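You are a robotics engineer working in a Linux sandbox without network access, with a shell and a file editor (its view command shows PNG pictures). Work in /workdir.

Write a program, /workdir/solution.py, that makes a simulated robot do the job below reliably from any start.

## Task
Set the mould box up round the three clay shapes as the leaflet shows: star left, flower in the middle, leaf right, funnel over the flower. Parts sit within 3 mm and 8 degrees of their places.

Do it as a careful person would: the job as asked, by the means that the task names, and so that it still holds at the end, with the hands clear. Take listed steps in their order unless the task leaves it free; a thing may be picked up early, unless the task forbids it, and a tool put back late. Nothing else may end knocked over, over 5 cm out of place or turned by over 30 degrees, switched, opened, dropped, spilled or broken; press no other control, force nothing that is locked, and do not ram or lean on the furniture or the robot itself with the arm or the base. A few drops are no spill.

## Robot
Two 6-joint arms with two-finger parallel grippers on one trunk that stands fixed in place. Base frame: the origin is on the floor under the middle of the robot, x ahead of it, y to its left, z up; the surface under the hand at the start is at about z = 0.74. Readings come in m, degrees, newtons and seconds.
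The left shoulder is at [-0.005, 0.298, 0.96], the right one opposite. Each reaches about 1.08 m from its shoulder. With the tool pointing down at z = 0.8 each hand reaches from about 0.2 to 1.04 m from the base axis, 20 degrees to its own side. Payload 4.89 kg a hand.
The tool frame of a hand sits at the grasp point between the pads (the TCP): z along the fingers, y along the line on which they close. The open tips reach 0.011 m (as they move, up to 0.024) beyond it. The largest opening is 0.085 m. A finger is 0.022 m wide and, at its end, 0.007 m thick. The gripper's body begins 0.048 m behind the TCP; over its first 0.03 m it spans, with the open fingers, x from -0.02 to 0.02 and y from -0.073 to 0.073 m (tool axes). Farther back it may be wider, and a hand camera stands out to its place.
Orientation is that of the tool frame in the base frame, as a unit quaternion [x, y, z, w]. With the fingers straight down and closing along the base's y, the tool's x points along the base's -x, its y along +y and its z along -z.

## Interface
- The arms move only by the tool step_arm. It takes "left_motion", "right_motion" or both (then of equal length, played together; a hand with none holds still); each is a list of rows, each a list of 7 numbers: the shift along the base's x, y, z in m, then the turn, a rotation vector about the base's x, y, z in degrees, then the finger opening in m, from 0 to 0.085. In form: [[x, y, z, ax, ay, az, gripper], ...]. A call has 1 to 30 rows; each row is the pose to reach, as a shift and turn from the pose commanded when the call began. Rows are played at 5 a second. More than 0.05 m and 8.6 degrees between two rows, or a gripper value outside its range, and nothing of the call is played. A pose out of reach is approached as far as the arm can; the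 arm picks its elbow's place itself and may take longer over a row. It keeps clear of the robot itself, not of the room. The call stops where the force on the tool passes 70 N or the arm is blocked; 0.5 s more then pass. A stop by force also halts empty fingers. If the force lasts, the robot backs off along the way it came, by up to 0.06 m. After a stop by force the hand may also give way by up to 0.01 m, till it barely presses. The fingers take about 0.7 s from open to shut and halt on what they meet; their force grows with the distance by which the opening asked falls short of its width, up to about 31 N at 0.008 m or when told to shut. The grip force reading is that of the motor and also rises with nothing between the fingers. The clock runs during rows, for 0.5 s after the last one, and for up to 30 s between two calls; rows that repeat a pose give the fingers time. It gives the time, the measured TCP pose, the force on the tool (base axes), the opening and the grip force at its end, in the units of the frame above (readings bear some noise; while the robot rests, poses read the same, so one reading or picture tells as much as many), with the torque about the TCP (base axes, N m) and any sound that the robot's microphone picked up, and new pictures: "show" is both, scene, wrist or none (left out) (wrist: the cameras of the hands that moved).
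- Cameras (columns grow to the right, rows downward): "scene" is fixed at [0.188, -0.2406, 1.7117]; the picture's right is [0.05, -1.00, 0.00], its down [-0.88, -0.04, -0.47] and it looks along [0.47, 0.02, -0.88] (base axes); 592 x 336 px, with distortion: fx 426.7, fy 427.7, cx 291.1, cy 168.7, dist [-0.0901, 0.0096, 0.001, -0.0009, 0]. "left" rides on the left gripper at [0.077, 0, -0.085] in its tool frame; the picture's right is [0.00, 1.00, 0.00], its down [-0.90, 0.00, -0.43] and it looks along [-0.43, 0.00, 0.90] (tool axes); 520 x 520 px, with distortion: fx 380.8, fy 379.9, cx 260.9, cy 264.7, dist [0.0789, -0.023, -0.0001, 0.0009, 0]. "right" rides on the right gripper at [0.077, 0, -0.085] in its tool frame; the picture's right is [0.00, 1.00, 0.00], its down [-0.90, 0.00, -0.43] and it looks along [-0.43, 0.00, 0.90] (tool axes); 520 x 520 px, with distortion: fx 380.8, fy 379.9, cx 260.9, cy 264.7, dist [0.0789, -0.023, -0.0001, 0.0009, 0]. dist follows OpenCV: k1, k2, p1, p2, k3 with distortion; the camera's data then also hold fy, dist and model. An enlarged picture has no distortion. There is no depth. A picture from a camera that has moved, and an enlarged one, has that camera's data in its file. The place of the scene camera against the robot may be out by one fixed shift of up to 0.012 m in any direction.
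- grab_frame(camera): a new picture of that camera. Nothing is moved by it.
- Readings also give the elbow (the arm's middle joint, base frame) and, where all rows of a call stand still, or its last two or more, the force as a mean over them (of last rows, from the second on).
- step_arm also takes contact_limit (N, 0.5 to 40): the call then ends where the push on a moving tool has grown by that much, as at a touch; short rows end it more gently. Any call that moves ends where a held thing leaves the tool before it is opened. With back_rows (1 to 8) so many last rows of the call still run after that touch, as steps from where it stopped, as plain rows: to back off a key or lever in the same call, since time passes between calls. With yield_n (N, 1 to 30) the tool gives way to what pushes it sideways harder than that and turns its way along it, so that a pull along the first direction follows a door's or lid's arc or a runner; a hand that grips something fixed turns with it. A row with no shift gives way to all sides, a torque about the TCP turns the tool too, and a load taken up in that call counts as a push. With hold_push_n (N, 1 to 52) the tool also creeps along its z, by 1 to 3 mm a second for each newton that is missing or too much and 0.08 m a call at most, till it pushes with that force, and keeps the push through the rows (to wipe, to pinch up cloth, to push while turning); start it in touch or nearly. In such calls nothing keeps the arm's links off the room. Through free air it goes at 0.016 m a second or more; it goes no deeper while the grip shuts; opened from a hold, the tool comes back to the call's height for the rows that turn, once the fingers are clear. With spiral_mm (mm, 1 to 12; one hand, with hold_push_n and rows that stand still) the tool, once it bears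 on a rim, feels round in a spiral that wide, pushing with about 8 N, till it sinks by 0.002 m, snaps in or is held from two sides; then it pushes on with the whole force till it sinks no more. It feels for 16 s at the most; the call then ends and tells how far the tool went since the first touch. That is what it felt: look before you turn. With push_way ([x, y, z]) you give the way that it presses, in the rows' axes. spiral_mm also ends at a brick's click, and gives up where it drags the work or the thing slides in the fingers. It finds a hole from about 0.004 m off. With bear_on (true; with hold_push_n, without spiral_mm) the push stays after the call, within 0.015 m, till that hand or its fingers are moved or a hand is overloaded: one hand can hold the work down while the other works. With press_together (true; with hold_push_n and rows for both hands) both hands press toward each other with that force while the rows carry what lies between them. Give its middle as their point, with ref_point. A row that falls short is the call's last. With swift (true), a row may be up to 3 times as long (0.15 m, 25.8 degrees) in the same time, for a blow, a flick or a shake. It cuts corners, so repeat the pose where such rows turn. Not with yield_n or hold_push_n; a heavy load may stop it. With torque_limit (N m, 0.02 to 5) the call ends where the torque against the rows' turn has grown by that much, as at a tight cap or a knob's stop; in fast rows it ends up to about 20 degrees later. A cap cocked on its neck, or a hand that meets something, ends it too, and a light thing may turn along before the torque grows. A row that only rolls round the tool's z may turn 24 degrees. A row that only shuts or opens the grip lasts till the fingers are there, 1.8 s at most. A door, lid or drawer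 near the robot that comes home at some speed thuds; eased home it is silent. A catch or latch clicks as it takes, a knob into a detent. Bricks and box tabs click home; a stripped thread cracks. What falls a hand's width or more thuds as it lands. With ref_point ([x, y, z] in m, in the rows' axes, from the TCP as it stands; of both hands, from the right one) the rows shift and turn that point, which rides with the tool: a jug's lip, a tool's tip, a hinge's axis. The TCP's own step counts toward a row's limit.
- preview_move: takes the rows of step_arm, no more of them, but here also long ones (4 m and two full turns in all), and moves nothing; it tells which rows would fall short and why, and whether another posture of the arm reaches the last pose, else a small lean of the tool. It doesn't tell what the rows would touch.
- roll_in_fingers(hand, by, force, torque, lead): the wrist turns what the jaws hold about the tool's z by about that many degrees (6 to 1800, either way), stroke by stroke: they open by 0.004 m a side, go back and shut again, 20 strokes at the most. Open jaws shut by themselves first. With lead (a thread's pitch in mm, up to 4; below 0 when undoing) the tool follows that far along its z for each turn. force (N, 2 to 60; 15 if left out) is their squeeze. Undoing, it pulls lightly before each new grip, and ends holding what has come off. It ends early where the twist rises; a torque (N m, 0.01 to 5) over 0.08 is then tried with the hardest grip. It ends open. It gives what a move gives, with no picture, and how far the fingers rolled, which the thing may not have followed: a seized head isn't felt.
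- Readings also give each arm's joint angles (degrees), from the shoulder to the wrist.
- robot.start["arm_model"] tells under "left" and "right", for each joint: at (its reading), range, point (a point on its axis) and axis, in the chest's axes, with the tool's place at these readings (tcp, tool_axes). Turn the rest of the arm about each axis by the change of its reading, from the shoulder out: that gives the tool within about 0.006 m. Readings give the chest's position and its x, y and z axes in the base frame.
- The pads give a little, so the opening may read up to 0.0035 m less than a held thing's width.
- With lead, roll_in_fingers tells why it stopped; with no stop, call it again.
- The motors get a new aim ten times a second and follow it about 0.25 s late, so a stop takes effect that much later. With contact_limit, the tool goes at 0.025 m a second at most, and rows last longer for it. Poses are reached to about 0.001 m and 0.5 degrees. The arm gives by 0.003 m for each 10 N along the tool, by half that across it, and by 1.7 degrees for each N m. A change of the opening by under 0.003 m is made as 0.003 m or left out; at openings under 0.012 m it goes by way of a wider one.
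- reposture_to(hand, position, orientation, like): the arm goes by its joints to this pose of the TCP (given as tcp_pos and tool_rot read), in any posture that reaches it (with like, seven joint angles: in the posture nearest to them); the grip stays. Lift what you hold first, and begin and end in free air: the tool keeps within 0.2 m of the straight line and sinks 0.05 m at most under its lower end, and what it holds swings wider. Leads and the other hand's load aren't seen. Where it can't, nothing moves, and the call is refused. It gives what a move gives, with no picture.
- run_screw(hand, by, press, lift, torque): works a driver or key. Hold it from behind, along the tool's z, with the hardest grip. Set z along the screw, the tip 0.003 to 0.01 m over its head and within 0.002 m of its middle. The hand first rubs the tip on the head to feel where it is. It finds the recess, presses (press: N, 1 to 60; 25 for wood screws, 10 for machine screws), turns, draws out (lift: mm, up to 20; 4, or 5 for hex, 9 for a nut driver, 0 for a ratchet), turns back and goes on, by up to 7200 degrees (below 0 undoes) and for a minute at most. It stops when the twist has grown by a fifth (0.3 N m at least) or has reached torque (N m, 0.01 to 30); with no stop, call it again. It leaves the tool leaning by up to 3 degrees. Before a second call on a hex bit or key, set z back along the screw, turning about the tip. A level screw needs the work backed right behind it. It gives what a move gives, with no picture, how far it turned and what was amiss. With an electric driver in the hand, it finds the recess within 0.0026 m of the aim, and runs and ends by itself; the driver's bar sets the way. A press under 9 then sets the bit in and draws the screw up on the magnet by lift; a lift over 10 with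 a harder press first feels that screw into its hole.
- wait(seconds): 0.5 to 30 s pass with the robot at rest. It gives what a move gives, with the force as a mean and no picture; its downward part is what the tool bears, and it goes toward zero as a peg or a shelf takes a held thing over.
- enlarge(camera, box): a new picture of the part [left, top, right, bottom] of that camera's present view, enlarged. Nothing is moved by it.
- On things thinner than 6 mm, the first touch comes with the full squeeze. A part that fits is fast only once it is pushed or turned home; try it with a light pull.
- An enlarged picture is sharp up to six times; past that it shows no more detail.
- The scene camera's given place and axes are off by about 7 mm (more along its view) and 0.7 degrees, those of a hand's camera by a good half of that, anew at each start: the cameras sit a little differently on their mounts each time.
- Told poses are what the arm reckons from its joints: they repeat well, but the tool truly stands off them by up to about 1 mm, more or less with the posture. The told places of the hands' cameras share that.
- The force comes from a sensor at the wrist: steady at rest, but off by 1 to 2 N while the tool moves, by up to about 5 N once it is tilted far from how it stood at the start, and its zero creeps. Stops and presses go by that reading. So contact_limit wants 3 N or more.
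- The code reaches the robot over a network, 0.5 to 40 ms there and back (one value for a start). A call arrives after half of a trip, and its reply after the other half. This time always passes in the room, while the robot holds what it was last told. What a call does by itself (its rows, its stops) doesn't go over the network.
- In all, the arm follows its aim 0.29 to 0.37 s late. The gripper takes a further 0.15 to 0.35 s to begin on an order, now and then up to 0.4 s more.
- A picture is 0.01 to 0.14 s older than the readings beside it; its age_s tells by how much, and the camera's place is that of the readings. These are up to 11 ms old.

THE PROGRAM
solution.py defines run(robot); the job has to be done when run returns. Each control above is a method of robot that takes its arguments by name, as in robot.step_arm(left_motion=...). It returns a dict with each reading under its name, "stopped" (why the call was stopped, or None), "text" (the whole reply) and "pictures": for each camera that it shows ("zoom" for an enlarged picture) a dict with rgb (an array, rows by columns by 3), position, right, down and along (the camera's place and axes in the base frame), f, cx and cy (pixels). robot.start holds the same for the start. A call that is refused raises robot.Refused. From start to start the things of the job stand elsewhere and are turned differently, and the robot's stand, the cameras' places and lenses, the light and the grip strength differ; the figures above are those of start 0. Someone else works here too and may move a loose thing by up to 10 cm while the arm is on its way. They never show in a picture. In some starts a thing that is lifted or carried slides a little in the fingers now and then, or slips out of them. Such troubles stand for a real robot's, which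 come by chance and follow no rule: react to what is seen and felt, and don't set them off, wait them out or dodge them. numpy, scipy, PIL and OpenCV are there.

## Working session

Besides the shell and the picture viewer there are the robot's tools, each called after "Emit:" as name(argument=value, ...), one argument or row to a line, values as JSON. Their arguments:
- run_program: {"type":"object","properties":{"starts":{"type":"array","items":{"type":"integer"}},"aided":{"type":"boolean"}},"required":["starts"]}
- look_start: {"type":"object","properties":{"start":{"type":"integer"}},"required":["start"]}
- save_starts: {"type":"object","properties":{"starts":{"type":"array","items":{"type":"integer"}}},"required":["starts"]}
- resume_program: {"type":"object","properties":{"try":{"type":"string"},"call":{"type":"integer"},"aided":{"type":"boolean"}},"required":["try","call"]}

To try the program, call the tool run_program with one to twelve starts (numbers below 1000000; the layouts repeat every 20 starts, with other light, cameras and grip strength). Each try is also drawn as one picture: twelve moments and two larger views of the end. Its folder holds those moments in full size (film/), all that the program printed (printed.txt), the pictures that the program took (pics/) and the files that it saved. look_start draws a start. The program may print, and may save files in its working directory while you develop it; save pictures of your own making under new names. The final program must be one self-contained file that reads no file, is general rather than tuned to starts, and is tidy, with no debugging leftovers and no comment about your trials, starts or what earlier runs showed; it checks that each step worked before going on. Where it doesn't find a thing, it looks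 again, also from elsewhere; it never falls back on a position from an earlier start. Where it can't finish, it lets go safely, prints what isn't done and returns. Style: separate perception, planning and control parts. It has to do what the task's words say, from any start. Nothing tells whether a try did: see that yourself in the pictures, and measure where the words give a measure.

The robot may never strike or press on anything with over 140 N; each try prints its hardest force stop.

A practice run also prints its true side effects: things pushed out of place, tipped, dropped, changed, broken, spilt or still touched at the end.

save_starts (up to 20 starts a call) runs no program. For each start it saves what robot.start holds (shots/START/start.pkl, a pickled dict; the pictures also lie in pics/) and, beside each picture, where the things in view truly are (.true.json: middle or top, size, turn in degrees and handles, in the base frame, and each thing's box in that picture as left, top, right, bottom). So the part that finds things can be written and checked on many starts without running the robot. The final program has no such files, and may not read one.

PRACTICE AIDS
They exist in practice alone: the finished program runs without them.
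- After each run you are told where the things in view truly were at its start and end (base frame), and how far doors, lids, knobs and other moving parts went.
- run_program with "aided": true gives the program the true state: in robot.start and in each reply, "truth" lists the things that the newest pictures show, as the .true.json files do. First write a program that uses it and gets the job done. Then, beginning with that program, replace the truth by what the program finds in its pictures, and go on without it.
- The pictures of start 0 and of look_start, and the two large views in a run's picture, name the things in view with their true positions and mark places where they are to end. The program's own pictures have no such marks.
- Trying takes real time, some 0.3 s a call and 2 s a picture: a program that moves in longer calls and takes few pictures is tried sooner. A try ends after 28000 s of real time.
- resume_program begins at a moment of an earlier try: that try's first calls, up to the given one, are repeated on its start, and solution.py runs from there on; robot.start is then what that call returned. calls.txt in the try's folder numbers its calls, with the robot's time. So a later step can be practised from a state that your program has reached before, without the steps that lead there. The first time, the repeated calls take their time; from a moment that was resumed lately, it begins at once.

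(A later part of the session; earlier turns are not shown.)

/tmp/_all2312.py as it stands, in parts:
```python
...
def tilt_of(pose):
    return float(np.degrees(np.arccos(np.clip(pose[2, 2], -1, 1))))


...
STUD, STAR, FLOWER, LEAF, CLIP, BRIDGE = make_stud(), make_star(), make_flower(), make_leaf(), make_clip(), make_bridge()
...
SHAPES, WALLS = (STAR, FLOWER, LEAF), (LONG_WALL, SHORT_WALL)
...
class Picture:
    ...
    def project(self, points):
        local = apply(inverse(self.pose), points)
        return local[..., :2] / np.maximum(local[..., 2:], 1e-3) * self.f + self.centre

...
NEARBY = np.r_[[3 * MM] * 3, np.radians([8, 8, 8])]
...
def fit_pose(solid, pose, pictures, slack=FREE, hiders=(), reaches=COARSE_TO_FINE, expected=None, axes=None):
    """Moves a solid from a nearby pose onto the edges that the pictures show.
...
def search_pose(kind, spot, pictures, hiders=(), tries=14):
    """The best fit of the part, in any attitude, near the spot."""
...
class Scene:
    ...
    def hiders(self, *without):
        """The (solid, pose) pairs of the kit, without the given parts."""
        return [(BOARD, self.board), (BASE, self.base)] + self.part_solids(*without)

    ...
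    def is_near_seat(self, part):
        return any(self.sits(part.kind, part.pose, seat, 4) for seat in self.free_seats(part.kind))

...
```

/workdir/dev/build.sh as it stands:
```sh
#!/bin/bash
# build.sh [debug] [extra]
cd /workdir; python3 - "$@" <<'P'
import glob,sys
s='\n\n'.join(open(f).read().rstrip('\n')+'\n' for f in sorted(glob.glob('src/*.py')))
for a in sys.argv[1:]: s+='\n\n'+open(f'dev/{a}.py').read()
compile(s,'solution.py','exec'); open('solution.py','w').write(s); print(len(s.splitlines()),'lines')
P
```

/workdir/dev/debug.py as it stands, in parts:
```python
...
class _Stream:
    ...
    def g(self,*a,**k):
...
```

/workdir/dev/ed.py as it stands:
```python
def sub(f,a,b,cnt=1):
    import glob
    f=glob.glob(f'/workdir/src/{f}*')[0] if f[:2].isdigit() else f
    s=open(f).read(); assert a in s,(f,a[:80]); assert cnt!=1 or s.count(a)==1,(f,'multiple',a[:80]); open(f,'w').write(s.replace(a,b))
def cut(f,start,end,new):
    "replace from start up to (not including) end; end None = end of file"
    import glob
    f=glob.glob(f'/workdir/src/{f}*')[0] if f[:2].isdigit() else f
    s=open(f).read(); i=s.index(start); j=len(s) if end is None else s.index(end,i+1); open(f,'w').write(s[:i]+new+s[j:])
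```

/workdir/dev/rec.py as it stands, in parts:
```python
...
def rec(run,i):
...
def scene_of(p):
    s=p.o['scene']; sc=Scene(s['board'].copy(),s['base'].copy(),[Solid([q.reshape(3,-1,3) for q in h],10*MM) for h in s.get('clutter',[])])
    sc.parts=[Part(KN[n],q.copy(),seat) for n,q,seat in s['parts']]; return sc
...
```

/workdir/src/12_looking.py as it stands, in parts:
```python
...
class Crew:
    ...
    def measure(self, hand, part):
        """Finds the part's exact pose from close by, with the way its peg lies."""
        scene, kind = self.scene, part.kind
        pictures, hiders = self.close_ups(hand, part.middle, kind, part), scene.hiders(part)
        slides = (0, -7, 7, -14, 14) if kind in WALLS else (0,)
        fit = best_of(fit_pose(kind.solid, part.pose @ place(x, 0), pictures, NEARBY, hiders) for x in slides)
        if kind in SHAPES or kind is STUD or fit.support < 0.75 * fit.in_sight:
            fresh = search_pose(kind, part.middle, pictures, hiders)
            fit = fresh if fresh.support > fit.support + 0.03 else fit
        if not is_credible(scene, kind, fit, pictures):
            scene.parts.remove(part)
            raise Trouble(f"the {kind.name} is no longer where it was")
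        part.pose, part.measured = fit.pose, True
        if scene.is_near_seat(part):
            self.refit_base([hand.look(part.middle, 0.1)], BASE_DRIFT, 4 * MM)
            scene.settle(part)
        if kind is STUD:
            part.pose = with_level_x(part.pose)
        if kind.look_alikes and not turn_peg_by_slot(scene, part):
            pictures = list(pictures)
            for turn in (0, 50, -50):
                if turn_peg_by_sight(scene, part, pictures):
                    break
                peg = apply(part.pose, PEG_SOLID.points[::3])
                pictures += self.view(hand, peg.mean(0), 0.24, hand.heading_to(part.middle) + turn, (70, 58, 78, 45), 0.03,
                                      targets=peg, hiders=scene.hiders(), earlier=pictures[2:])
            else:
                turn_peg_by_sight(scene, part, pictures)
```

```bash
cd /workdir; cat src/05_fitting.py src/08_scene.py
```

```text
# =============================================================================================
# Perception: fitting the edges of a solid to pictures
# =============================================================================================

FREE = np.r_[[20 * MM] * 3, np.radians([30, 30, 30])]
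NEARBY = np.r_[[3 * MM] * 3, np.radians([8, 8, 8])]
LEVEL = np.r_[20 * MM, 20 * MM, 0.2 * MM, np.radians([0.03, 0.03, 20])]
BASE_DRIFT = np.r_[4 * MM, 4 * MM, 0.3 * MM, np.radians([0.03, 0.03, 3])]
COARSE_TO_FINE = np.array([4, 2.5, 1.5, 1, 0.7]) * MM
CLEAR_CONTRAST = 0.07


@dataclass
class Fit:
    pose: np.ndarray
    support: float      # the share of the edges in view that the pictures bear out
    seen: int           # how many edge points are in view
    in_sight: float     # the most support there could be; under 1 where other things hide much of it


def best_of(fits):
    return max(fits, key=lambda fit: fit.support)


def hidden(points, eye, hiders):
    """Which points the (solid, pose) pairs hide from the eye."""
    covered = np.zeros(len(points), bool)
    if len(points):
        middle = points.mean(0)
        spread, ray = np.linalg.norm(points - middle, axis=1).max(), unit(eye - middle)
        for solid, pose in hiders:
            offset, back = apply(pose, solid.centre) - middle, inverse(pose)
            if np.linalg.norm(offset - ray * max(offset @ ray, 0)) < spread + solid.radius:
                covered |= solid.hides(apply(back, points), apply(back, eye), -0.3 * MM)
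    return covered


class Edges:
    """The edge points of a solid that a picture should show, and the contrasts found near them."""

    def __init__(self, solid, pose, picture, hiders, reach):
        camera = picture.pose
        eye = camera[:3, 3]
        index, contour = solid.visible_edges(apply(inverse(pose), eye))
        points = apply(pose, solid.points[index])
        tangents = solid.tangents[index] @ pose[:3, :3].T
        keep = picture.holds(picture.project(points))
        if solid is not OPEN_PADS:
            keep &= ~picture.behind_fingers(points)
        keep &= np.abs(np.sum(tangents * unit(points - eye), 1)) < 0.97
        self.unhidden_weight = np.where(contour, 1.0, 0.5)[keep].sum()
        keep[keep] = ~hidden(points[keep], eye, hiders)
        self.index, self.points, self.weight = index[keep], points[keep], np.where(contour, 1.0, 0.5)[keep]
        self.pixel = picture.pixel_size(apply(pose, solid.centre))
        self.pixels = picture.project(self.points)
        along = unit(picture.project(self.points + 0.1 * MM * tangents[keep]) - self.pixels)
        normals = np.c_[-along[:, 1], along[:, 0]]
        local = apply(inverse(camera), self.points)
        slope = np.c_[normals, -np.sum(normals * local[:, :2], 1) / local[:, 2]]
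        self.gradient = slope @ camera[:3, :3].T * (picture.f * self.pixel / local[:, 2:])
        self.offsets = self.strengths = np.zeros((0, 3))
        if len(self.points):
            self._find_contrasts(picture, along, normals, max(reach / self.pixel, 2.5))

    def _find_contrasts(self, picture, along, normals, reach):
        """Keeps the three best steps in colour along each point's normal."""
        sigma = max(0.8, reach / 9, 0.07 * MM / self.pixel)
        stride = sigma * 0.7
        steps = np.arange(-np.ceil(reach / stride) - 2, np.ceil(reach / stride) + 3) * stride
        line = self.pixels[:, None] + normals[:, None] * steps[:, None]
        image = picture.blurred(sigma)
        profile = sum(sample(image, line + k * 2 * sigma * along[:, None]) for k in (-1, 0, 1)) / 3
        change = np.linalg.norm(profile[:, 2:] - profile[:, :-2], axis=2)
        before, middle, after = change[:, :-2], change[:, 1:-1], change[:, 2:]
        contrast = middle / (profile[:, 2:-2].mean(2) + 40)
        peaks = np.where((middle >= before) & (middle > after), contrast, 0)
        best = np.argsort(-peaks, axis=1)[:, :3]
        fine = 0.5 * (before - after) / np.minimum(before - 2 * middle + after, -1e-6)
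        self.offsets = np.take_along_axis(steps[2:-2] + stride * np.clip(fine, -1, 1), best, 1) * self.pixel
        self.strengths = np.clip(np.take_along_axis(peaks, best, 1) / CLEAR_CONTRAST - 0.25, 0, 1)

    def jacobian(self, pivot):
        return np.c_[self.gradient, np.cross(self.points - pivot, self.gradient)]

    def match(self, moved, spread):
        """The offset of the likeliest contrast for each point and its weight in a fit."""
        spread = max(spread, 0.8 * self.pixel)
        weights = self.strengths / (1 + ((self.offsets - moved[:, None]) / spread) ** 2) ** 2
        best = weights.argmax(1)[:, None]
        noise = max(0.15 * MM, 0.4 * self.pixel) * np.sqrt(max(1.0, len(moved) / 40))
        return (np.take_along_axis(self.offsets, best, 1)[:, 0],
                np.take_along_axis(weights, best, 1)[:, 0] * self.weight / noise ** 2)

    def borne_out(self):
        tolerance = max(0.45 * MM, 0.9 * self.pixel)
        return np.max(self.strengths * np.exp(-(self.offsets / tolerance) ** 4), 1, initial=0)


def solve_step(edges, jacobians, stiffness, pull, reach):
    """Robust least squares over the edges, with a prior of that stiffness that pulls the step."""
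    step = np.zeros(len(pull))
    for spread in reach * np.array([0.9, 0.6, 0.4, 0.3]):
        matrix, vector = stiffness.copy(), stiffness @ pull
        for found, jacobian in zip(edges, jacobians):
            if len(jacobian):
                offsets, weights = found.match(jacobian @ step, spread)
                matrix += jacobian.T @ (jacobian * weights[:, None])
                vector += jacobian.T @ (weights * offsets)
        step = np.linalg.solve(matrix, vector)
    return step


def judge(solid, pose, pictures, hiders=()):
    edges = [Edges(solid, pose, picture, hiders, 1 * MM) for picture in pictures]
    weights = np.concatenate([found.weight for found in edges])
    borne_out = np.concatenate([found.borne_out() for found in edges])
    expected = max(weights.sum(), 0.5 * sum(found.unhidden_weight for found in edges), 10)
    return Fit(pose, float(weights @ borne_out / expected), len(weights), float(weights.sum() / expected))


def fit_pose(solid, pose, pictures, slack=FREE, hiders=(), reaches=COARSE_TO_FINE, expected=None, axes=None):
    """Moves a solid from a nearby pose onto the edges that the pictures show.

    slack is the doubt about the expected pose, along and about the given axes; hiders are
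    (solid, pose) pairs that may be in front of it."""
    expected = pose if expected is None else expected
    frame = np.kron(np.eye(2), np.eye(3) if axes is None else axes)
    stiffness = frame @ np.diag(1 / slack ** 2) @ frame.T
    for reach in reaches:
        edges = [Edges(solid, pose, picture, hiders, reach) for picture in pictures]
        pull = np.r_[expected[:3, 3] - pose[:3, 3], np.radians(turn_between(pose, expected))]
        jacobians = [found.jacobian(pose[:3, 3]) for found in edges]
        pose = nudged(pose, solve_step(edges, jacobians, stiffness, pull, reach))
    return judge(solid, pose, pictures, hiders)


def fit_mount(camera, base, pictures, whole_view):
    """Moves the camera's mount and the base from nearby poses until the pictures show the base,
    and the whole view shows the open fingers, where they should be. Returns the base's fit."""
    slack = np.r_[[10 * MM] * 3, np.radians([0.02, 0.02, 5]), [5 * MM] * 3, np.radians([0.4] * 3)]
    for reach in np.array([9, 7, 5, 4, 3, 2, 1.5, 1, 1, 1]) * MM:
        edges = [Edges(BASE, base, picture, (), reach) for picture in pictures]
        edges.append(Edges(OPEN_PADS, whole_view.tool, whole_view, (), reach))
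        edges[-1].weight *= 3
        jacobians = [np.c_[found.jacobian(base[:3, 3]) * (picture is not whole_view),
                           -found.jacobian(picture.pose[:3, 3]) @ np.kron(np.eye(2), picture.tool[:3, :3])]
                     for found, picture in zip(edges, pictures + [whole_view])]
        pull = np.r_[np.zeros(3), np.cross(base[:3, 2], UP), (camera.told_mount - camera.mount)[:3, 3],
                     np.radians(turn_between(camera.mount, camera.told_mount))]
        step = solve_step(edges, jacobians, np.diag(1 / slack ** 2), pull, reach)
        base, camera.mount = nudged(base, step[:6]), nudged(camera.mount, step[6:])
    return judge(BASE, base, pictures)


def calibrate(camera, base, pictures, whole_view):
    """Gives the camera the mount that fits best, searching all round the told mount and the base's
    rough pose; returns the base's fit."""
    results, shifts = [], np.diag([5, 5, 5, 12, 12, 0]) * MM
    for shift in np.vstack([shifts, -shifts[:5]]):
        camera.mount = shifted(camera.told_mount, shift[:3])
        fit = fit_mount(camera, shifted(base, shift[3:]), pictures, whole_view)
        results.append((fit.support + 0.5 * judge(OPEN_PADS, whole_view.tool, [whole_view]).support, camera.mount, fit))
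    _, camera.mount, fit = max(results, key=lambda result: result[0])
    return fit
# =============================================================================================
# Perception: what stands where
# =============================================================================================

COLOURS = ("pink", "orange", "brown", "pale", "blue")
LEAST_SUPPORT = 0.45


@dataclass(eq=False)
class Part:
    kind: Kind
    pose: np.ndarray
    seat: int = None        # the index of the place that it sits in
    measured: bool = False  # whether its pose was found from close by
    tries: int = 0

    @property
    def middle(self):
        return apply(self.pose, self.kind.solid.centre)


@dataclass
class Scene:
    board: np.ndarray
    base: np.ndarray
    clutter: list = field(default_factory=list)
    parts: list = field(default_factory=list)
    unknown: list = field(default_factory=list)     # room that parts not yet found may take up

    def move_base(self, pose):
        pose = flat_pose(*pose[:3, 3], yaw_of(pose))
        for part in self.parts:
            if part.seat is not None:
                part.pose = pose @ inverse(self.base) @ part.pose
        self.base = pose

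    def hiders(self, *without):
        """The (solid, pose) pairs of the kit, without the given parts."""
        return [(BOARD, self.board), (BASE, self.base)] + self.part_solids(*without)

    def part_solids(self, *without):
        return [(part.kind.solid, part.pose) for part in self.parts if part not in without]

    def surroundings(self):
        return [(BEHIND_BOARD, self.board)] + [(heap, np.eye(4)) for heap in self.clutter]

    def solids(self, *without):
        return self.hiders(*without) + self.surroundings() + self.unknown + [(TABLE, self.board)]

    def missing(self, kind):
        return len(kind.places) - sum(part.kind is kind for part in self.parts)

    def free_seats(self, kind):
        taken = [part.seat for part in self.parts if part.kind is kind]
        return [seat for seat in range(len(kind.places)) if seat not in taken]

    def holds(self, point, colour):
        """Whether a known part is at that point, or one of that colour right beside it."""
        return any(part.kind.solid.depth(apply(inverse(part.pose), point)) < 5 * MM * (part.kind.colour == colour)
                   for part in self.parts)

    def seat_error(self, kind, pose, seat):
        """How far (m, degrees) a part in that pose is from sitting in the seat."""
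        turns = [turn + extra for turn in kind.turns for extra in (0,) + kind.look_alikes]
        return pose_gap(kind, pose, self.base @ kind.places[seat], turns)

    def sits(self, kind, pose, seat, leniency=1.0):
        shift, angle = self.seat_error(kind, pose, seat)
        return shift < 1.6 * MM * leniency and angle < 4.5 * leniency

    def is_near_seat(self, part):
        return any(self.sits(part.kind, part.pose, seat, 4) for seat in self.free_seats(part.kind))

    def settle(self, part, leniency=1.3):
        """Notes that the part is in place if it sits in a free seat; returns whether it does."""
        for seat in self.free_seats(part.kind):
            if self.sits(part.kind, part.pose, seat, leniency):
                part.pose, part.seat = self.base @ part.kind.places[seat], seat
        return part.seat is not None

    def on_mould(self):
        """The parts that reach into the room that the finished mould takes up."""
        return [part for part in self.parts
                if MOULD_ROOM.depth(apply(inverse(self.base) @ part.pose, part.kind.solid.points)).min() < 0]

    def strays(self):
        """The loose parts that lie on the mould away from their seats."""
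        return [part for part in self.on_mould() if part.seat is None and not self.is_near_seat(part)]

    def blocker_of(self, part):
        """The part to take off the mould first to get at that one; None if it lies elsewhere or alone."""
        others = self.on_mould()
        if part not in others:
            return None
        others.remove(part)
        return min(others, default=None,
                   key=lambda other: (-KINDS.index(other.kind), np.linalg.norm(other.middle - part.middle)))


def best_pictures(point, pictures, hiders, count=3):
    """The pictures that show the point largest, and from different sides."""
    left = [picture for picture in pictures if picture.holds(picture.project(point), 15)
            and not picture.behind_fingers(point[None], 6 * MM)[0]
            and not hidden(point[None] + 5 * MM * UP, picture.pose[:3, 3], hiders)[0]]
    chosen = []

    def cost(picture):
        alike = max([unit(picture.pose[:3, 3] - point) @ unit(other.pose[:3, 3] - point) for other in chosen] + [0.8])
        return picture.pixel_size(point) * (1 + 4 * (alike - 0.8))

    while left and len(chosen) < count:
        chosen.append(min(left, key=cost))
        left.remove(chosen[-1])
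    return chosen


def recheck_parts(scene, pictures):
    """Forgets the loose parts that are no longer where they were, and marks the seated ones that
    seem to have shifted as loose, so that they get a closer look."""
    for part in list(scene.parts):
        hiders = scene.hiders(part)
        views = best_pictures(part.middle, pictures, [], 4)
        if not views:
            continue
        fit = fit_pose(part.kind.solid, part.pose, views, NEARBY, hiders, COARSE_TO_FINE[1:])
        gone = fit.seen > 30 and fit.support < LEAST_SUPPORT * fit.in_sight - 0.1
        part.measured = False
        if part.seat is None:
            if gone:
                scene.parts.remove(part)
        elif fit.in_sight > 0.9:
            in_seat = fit_pose(part.kind.solid, part.pose, views, NEARBY / 8, hiders, COARSE_TO_FINE[3:])
            if gone or fit.support > in_seat.support + 0.1 and not scene.sits(part.kind, fit.pose, part.seat, 1.6):
                part.seat = None


def find_walls_in_rack(scene, pictures):
    slack = np.r_[1 * MM, 10 * MM, 1 * MM, np.radians([2, 2, 1])]
    for slot in RACK_SLOTS:
        pose = scene.board @ slot
        views = best_pictures(pose[:3, 3] + 0.05 * UP, pictures, scene.hiders(), 4)
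        if views and not any(part.kind in WALLS and distance(part.pose, pose) < 0.025 for part in scene.parts):
            fit, kind = max(((fit_pose(kind.solid, pose, views, slack, scene.hiders(), COARSE_TO_FINE[1:]), kind)
                             for kind in WALLS), key=lambda pair: pair[0].support)
            if fit.support > LEAST_SUPPORT and colour_share(scene, kind, fit.pose, views) > 0.6 and scene.missing(kind):
                scene.parts.append(Part(kind, fit.pose))


def colour_share(scene, kind, pose, pictures):
    """How much of the part's outline has its colour in the pictures."""
    shown = [colours_of(picture).of_part(kind.colour, scene.board, scene.base)
             [outline_mask(picture, kind.solid, pose) & colours_of(picture).free] for picture in pictures]
    return float(np.mean([pixels.sum() / max(len(pixels), 1) for pixels in shown]))


def is_credible(scene, kind, fit, pictures):
    """Whether the pictures bear the fit out: by its edges, and where these are weak, by its colour too."""
    if fit.seen < 30 or fit.support < LEAST_SUPPORT * fit.in_sight:
        return False
    return fit.support > 0.7 * fit.in_sight or colour_share(scene, kind, fit.pose, pictures) > 0.25


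def rests(scene, kind, pose):
    """Whether a part in that pose would lie on something, sunk into it by no more than its peg."""
    return -13 * MM < Obstacles(scene.hiders() + [(TABLE, scene.board)]).gap(kind.solid, pose, 0.01) < 5 * MM


def identify(scene, colour, sightings, least=LEAST_SUPPORT):
    """Adds the missing parts of that colour that fit best at the (spot, pictures) sightings."""
    found = []
    for (spot, views), kind in itertools.product(sightings, KINDS):
        if len(views) > 1 and kind.colour == colour and scene.missing(kind):
            fit = search_pose(kind, spot, views, scene.hiders())
            if rests(scene, kind, fit.pose):
                found.append((fit.support * min(1, colour_share(scene, kind, fit.pose, views) / 0.4), Part(kind, fit.pose)))
    for score, part in sorted(found, key=lambda pair: -pair[0]):
        if score > least and scene.missing(part.kind) and not scene.holds(part.middle, colour):
            scene.parts.append(part)


def unexplained_spots(scene, colour, pictures):
    """Spots of a colour of which parts are missing, where no known part is."""
    if not any(scene.missing(kind) for kind in KINDS if kind.colour == colour):
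        return []
    known = scene.surroundings() + scene.part_solids() + [(LABEL_SOLID, scene.base)]
    spots = find_spots(colour, pictures, scene.board, scene.base, known)
    return [spot for spot in spots if not scene.holds(spot, colour)][:6]


def take_stock(scene, pictures):
    """Adds the missing parts that pictures of the whole board show."""
    find_walls_in_rack(scene, pictures)
    for colour in COLOURS:
        spots = unexplained_spots(scene, colour, pictures)
        identify(scene, colour, [(spot, best_pictures(spot, pictures, scene.hiders())) for spot in spots])


def turn_peg_by_slot(scene, part):
    """Where the part stands in a slot, gives its peg the slot's direction; returns whether it does."""
    for slot in [scene.board @ slot for slot in SHAPE_SLOTS] + [scene.base @ kind.places[0] for kind in SHAPES]:
        for turn in (0,) + part.kind.look_alikes:
            pose = part.pose @ flat_pose(0, 0, 0, turn)
            shift, angle = pose_gap(part.kind, pose, slot)
            if shift < 5 * MM and angle < 12:
                part.pose = pose
                return True
    return False


def turn_peg_by_sight(scene, part, pictures):
    """Gives the part's peg the direction that the pictures show; returns whether they show it clearly."""
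    poses = [part.pose @ flat_pose(0, 0, 0, turn) for turn in (0,) + part.kind.look_alikes]
    slack = np.r_[[0.3 * MM] * 3, np.radians([0.5, 0.5, 1])]
    fits = [fit_pose(PEG_SOLID, pose, pictures, slack, scene.hiders(part) + [(part.kind.solid, pose)], [1 * MM] * 2)
            for pose in poses]
    scores = np.array([(fit.support + 0.03) / (fit.in_sight + 0.08) for fit in fits])
    part.pose = poses[scores.argmax()]
    return fits[scores.argmax()].seen > 24 and scores.max() > max(0.6, np.sort(scores)[-2] + 0.2)


def seat_shift(scene, target, pictures):
    """How far the tops of the walls that a part has to meet stand off their places."""
    slack = np.r_[0.2 * MM, 0.5 * MM, 0.1 * MM, np.radians([1, 0.1, 0.3])]
    shifts = collections.defaultdict(list)
    for wall in scene.parts:
        if wall.kind in WALLS and wall.seat is not None:
            pose, corner = scene.base @ wall.kind.places[wall.seat], wall.kind.solid.corners.max(0)
            along, across, _ = apply(inverse(pose), target[:3, 3])
            top = np.array([np.clip(along, -corner[0], corner[0]), 0, corner[2]])
            if np.hypot(along - top[0], across) < 45 * MM:
                fit = fit_pose(wall.kind.solid, pose, pictures, slack, scene.hiders(wall), COARSE_TO_FINE[2:],
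                               axes=pose[:3, :3])
                if fit.support > LEAST_SUPPORT * fit.in_sight:
                    shifts[wall.kind].append(pose[:3, 1] * ((apply(fit.pose, top) - apply(pose, top)) @ pose[:3, 1]))
    return sum((np.mean(values, axis=0) for values in shifts.values()), np.zeros(3))
```

```bash
cd /workdir/dev; cat > /tmp/e1.py <<'E'
from ed import *
sub('12','''        if kind in SHAPES or kind is STUD or fit.support < 0.75 * fit.in_sight:
''','''        unmistakable = kind in WALLS or kind in (CLIP, BRIDGE) and scene.is_near_seat(part)
        if not unmistakable or fit.support < 0.75 * fit.in_sight:
''')
E
PYTHONPATH=. python3 /tmp/e1.py; cat > /tmp/c1.py <<'E'
from rec import *
R=rec('017',45); P=R['P']
pics=[P[188],P[189]]
sc=scene_of(pics[0])
cl=[p for p in sc.parts if p.kind is CLIP and p.seat is None]
c=min(cl,key=lambda p:np.linalg.norm(pics[0].project(p.middle)-pics[0].size/2))
h=sc.hiders(c)
f=fit_pose(CLIP.solid,c.pose,pics,NEARBY,h); g=search_pose(CLIP,c.middle,pics,h)
print(f.support,f.in_sight,tilt_of(f.pose),g.support,g.in_sight,tilt_of(g.pose))
E
PYTHONPATH=. timeout 300 python3 /tmp/c1.py; cat > /tmp/c2.py <<'E'
from rec import *
import time
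R=rec('017',48); P=R['P']
for n in range(146,162):
    p=P[n]; print(n,p.o['side'],round(p.f),p.o.get('where'),[ (a,s) for a,_,s in p.o['scene']['parts'] if a in('stud','short wall')])
E
PYTHONPATH=. timeout 300 python3 /tmp/c2.py
```

```text
Traceback (most recent call last):
  File "/tmp/c1.py", line 1, in <module>
    from rec import *
  File "/workdir/dev/rec.py", line 1, in <module>
    from env import *
  File "/workdir/dev/env.py", line 5, in <module>
    exec(compile(_src,f'/tmp/_all{os.getpid()}.py','exec'))
    ~~~~^^^^^^^^^^^^^^^^^^^^^^^^^^^^^^^^^^^^^^^^^^^^^^^^^^^
  File "/tmp/_all2403.py", line 13, in <module>
    import cv2
ModuleNotFoundError: No module named 'cv2'
Traceback (most recent call last):
  File "/tmp/c2.py", line 1, in <module>
    from rec import *
  File "/workdir/dev/rec.py", line 1, in <module>
    from env import *
  File "/workdir/dev/env.py", line 5, in <module>
    exec(compile(_src,f'/tmp/_all{os.getpid()}.py','exec'))
    ~~~~^^^^^^^^^^^^^^^^^^^^^^^^^^^^^^^^^^^^^^^^^^^^^^^^^^^
  File "/tmp/_all2406.py", line 13, in <module>
    import cv2
ModuleNotFoundError: No module named 'cv2'
```

```bash
cd /workdir/dev; export PYTHONPATH=.:$PYTHONPATH; timeout 300 python3 /tmp/c1.py; timeout 300 python3 /tmp/c2.py; grep -n "unmistakable" ../src/*.py
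```

```text
0.8218899814709766 1.0 90.7272572928463 0.9574685092594867 1.0 0.4262191807157171
146 right 810 advance/mount/confirm [('short wall', None), ('short wall', None), ('stud', 0), ('stud', 1)]
147 left 974 advance/measure [('short wall', 0), ('short wall', None), ('stud', 0), ('stud', 1)]
148 left 974 advance/measure [('short wall', 0), ('short wall', None), ('stud', 0), ('stud', 1)]
149 left 772 advance/mount/take [('short wall', 0), ('short wall', None), ('stud', 0), ('stud', 1)]
150 left 381 survey [('short wall', 0), ('stud', 0), ('stud', 1)]
151 left 381 survey [('short wall', 0), ('stud', 0), ('stud', 1)]
152 left 381 survey [('short wall', 0), ('stud', 0), ('stud', 1)]
153 left 381 survey [('short wall', 0), ('stud', 0), ('stud', 1)]
154 right 381 survey [('short wall', 0), ('stud', 0), ('stud', 1)]
155 right 381 survey [('short wall', 0), ('stud', 0), ('stud', 1)]
156 right 381 survey [('short wall', 0), ('stud', 0), ('stud', 1)]
157 right 381 survey [('short wall', 0), ('stud', 0), ('stud', 1)]
158 right 381 survey [('short wall', 0), ('stud', 0), ('stud', 1)]
159 left 974 survey [('short wall', None), ('stud', None), ('stud', None)]
160 left 978 survey [('short wall', None), ('stud', None), ('stud', None)]
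161 left 974 survey [('short wall', None), ('stud', None), ('stud', None)]
../src/12_looking.py:170:        unmistakable = kind in WALLS or kind in (CLIP, BRIDGE) and scene.is_near_seat(part)
../src/12_looking.py:171:        if not unmistakable or fit.support < 0.75 * fit.in_sight:
```

```bash
cd /workdir; dev/build.sh debug drops; rm -rf /tmp/src_018; cp -r src /tmp/src_018; du -sh runs; df -h /workdir | tail -1; ls runs | head -100 | tr '\n' ' '
```

```text
2364 lines
6.2G	runs
/dev/vda        252G  7.9G   74G  10% /
010_start0 010_start1 010_start10 010_start11 010_start12 010_start2 010_start3 010_start4 010_start6 010_start7 010_start8 010_start9 011_start10 011_start5 011_start8 012_start0 012_start1 012_start11 012_start12 012_start13 012_start15 012_start16 012_start2 012_start3 012_start4 012_start6 012_start9 013_start1 013_start14 013_start16 013_start17 013_start18 013_start19 013_start3 013_start5 013_start7 013_start9 014_start19 014_start20 014_start22 014_start24 014_start26 014_start28 014_start30 014_start31 014_start32 014_start33 015_start21 015_start22 015_start23 015_start25 015_start27 015_start29 015_start34 015_start35 016_start36 016_start37 016_start38 016_start39 016_start40 016_start41 016_start42 016_start43 017_start44 017_start45 017_start46 017_start47 017_start48 017_start49 017_start50 017_start51 
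```

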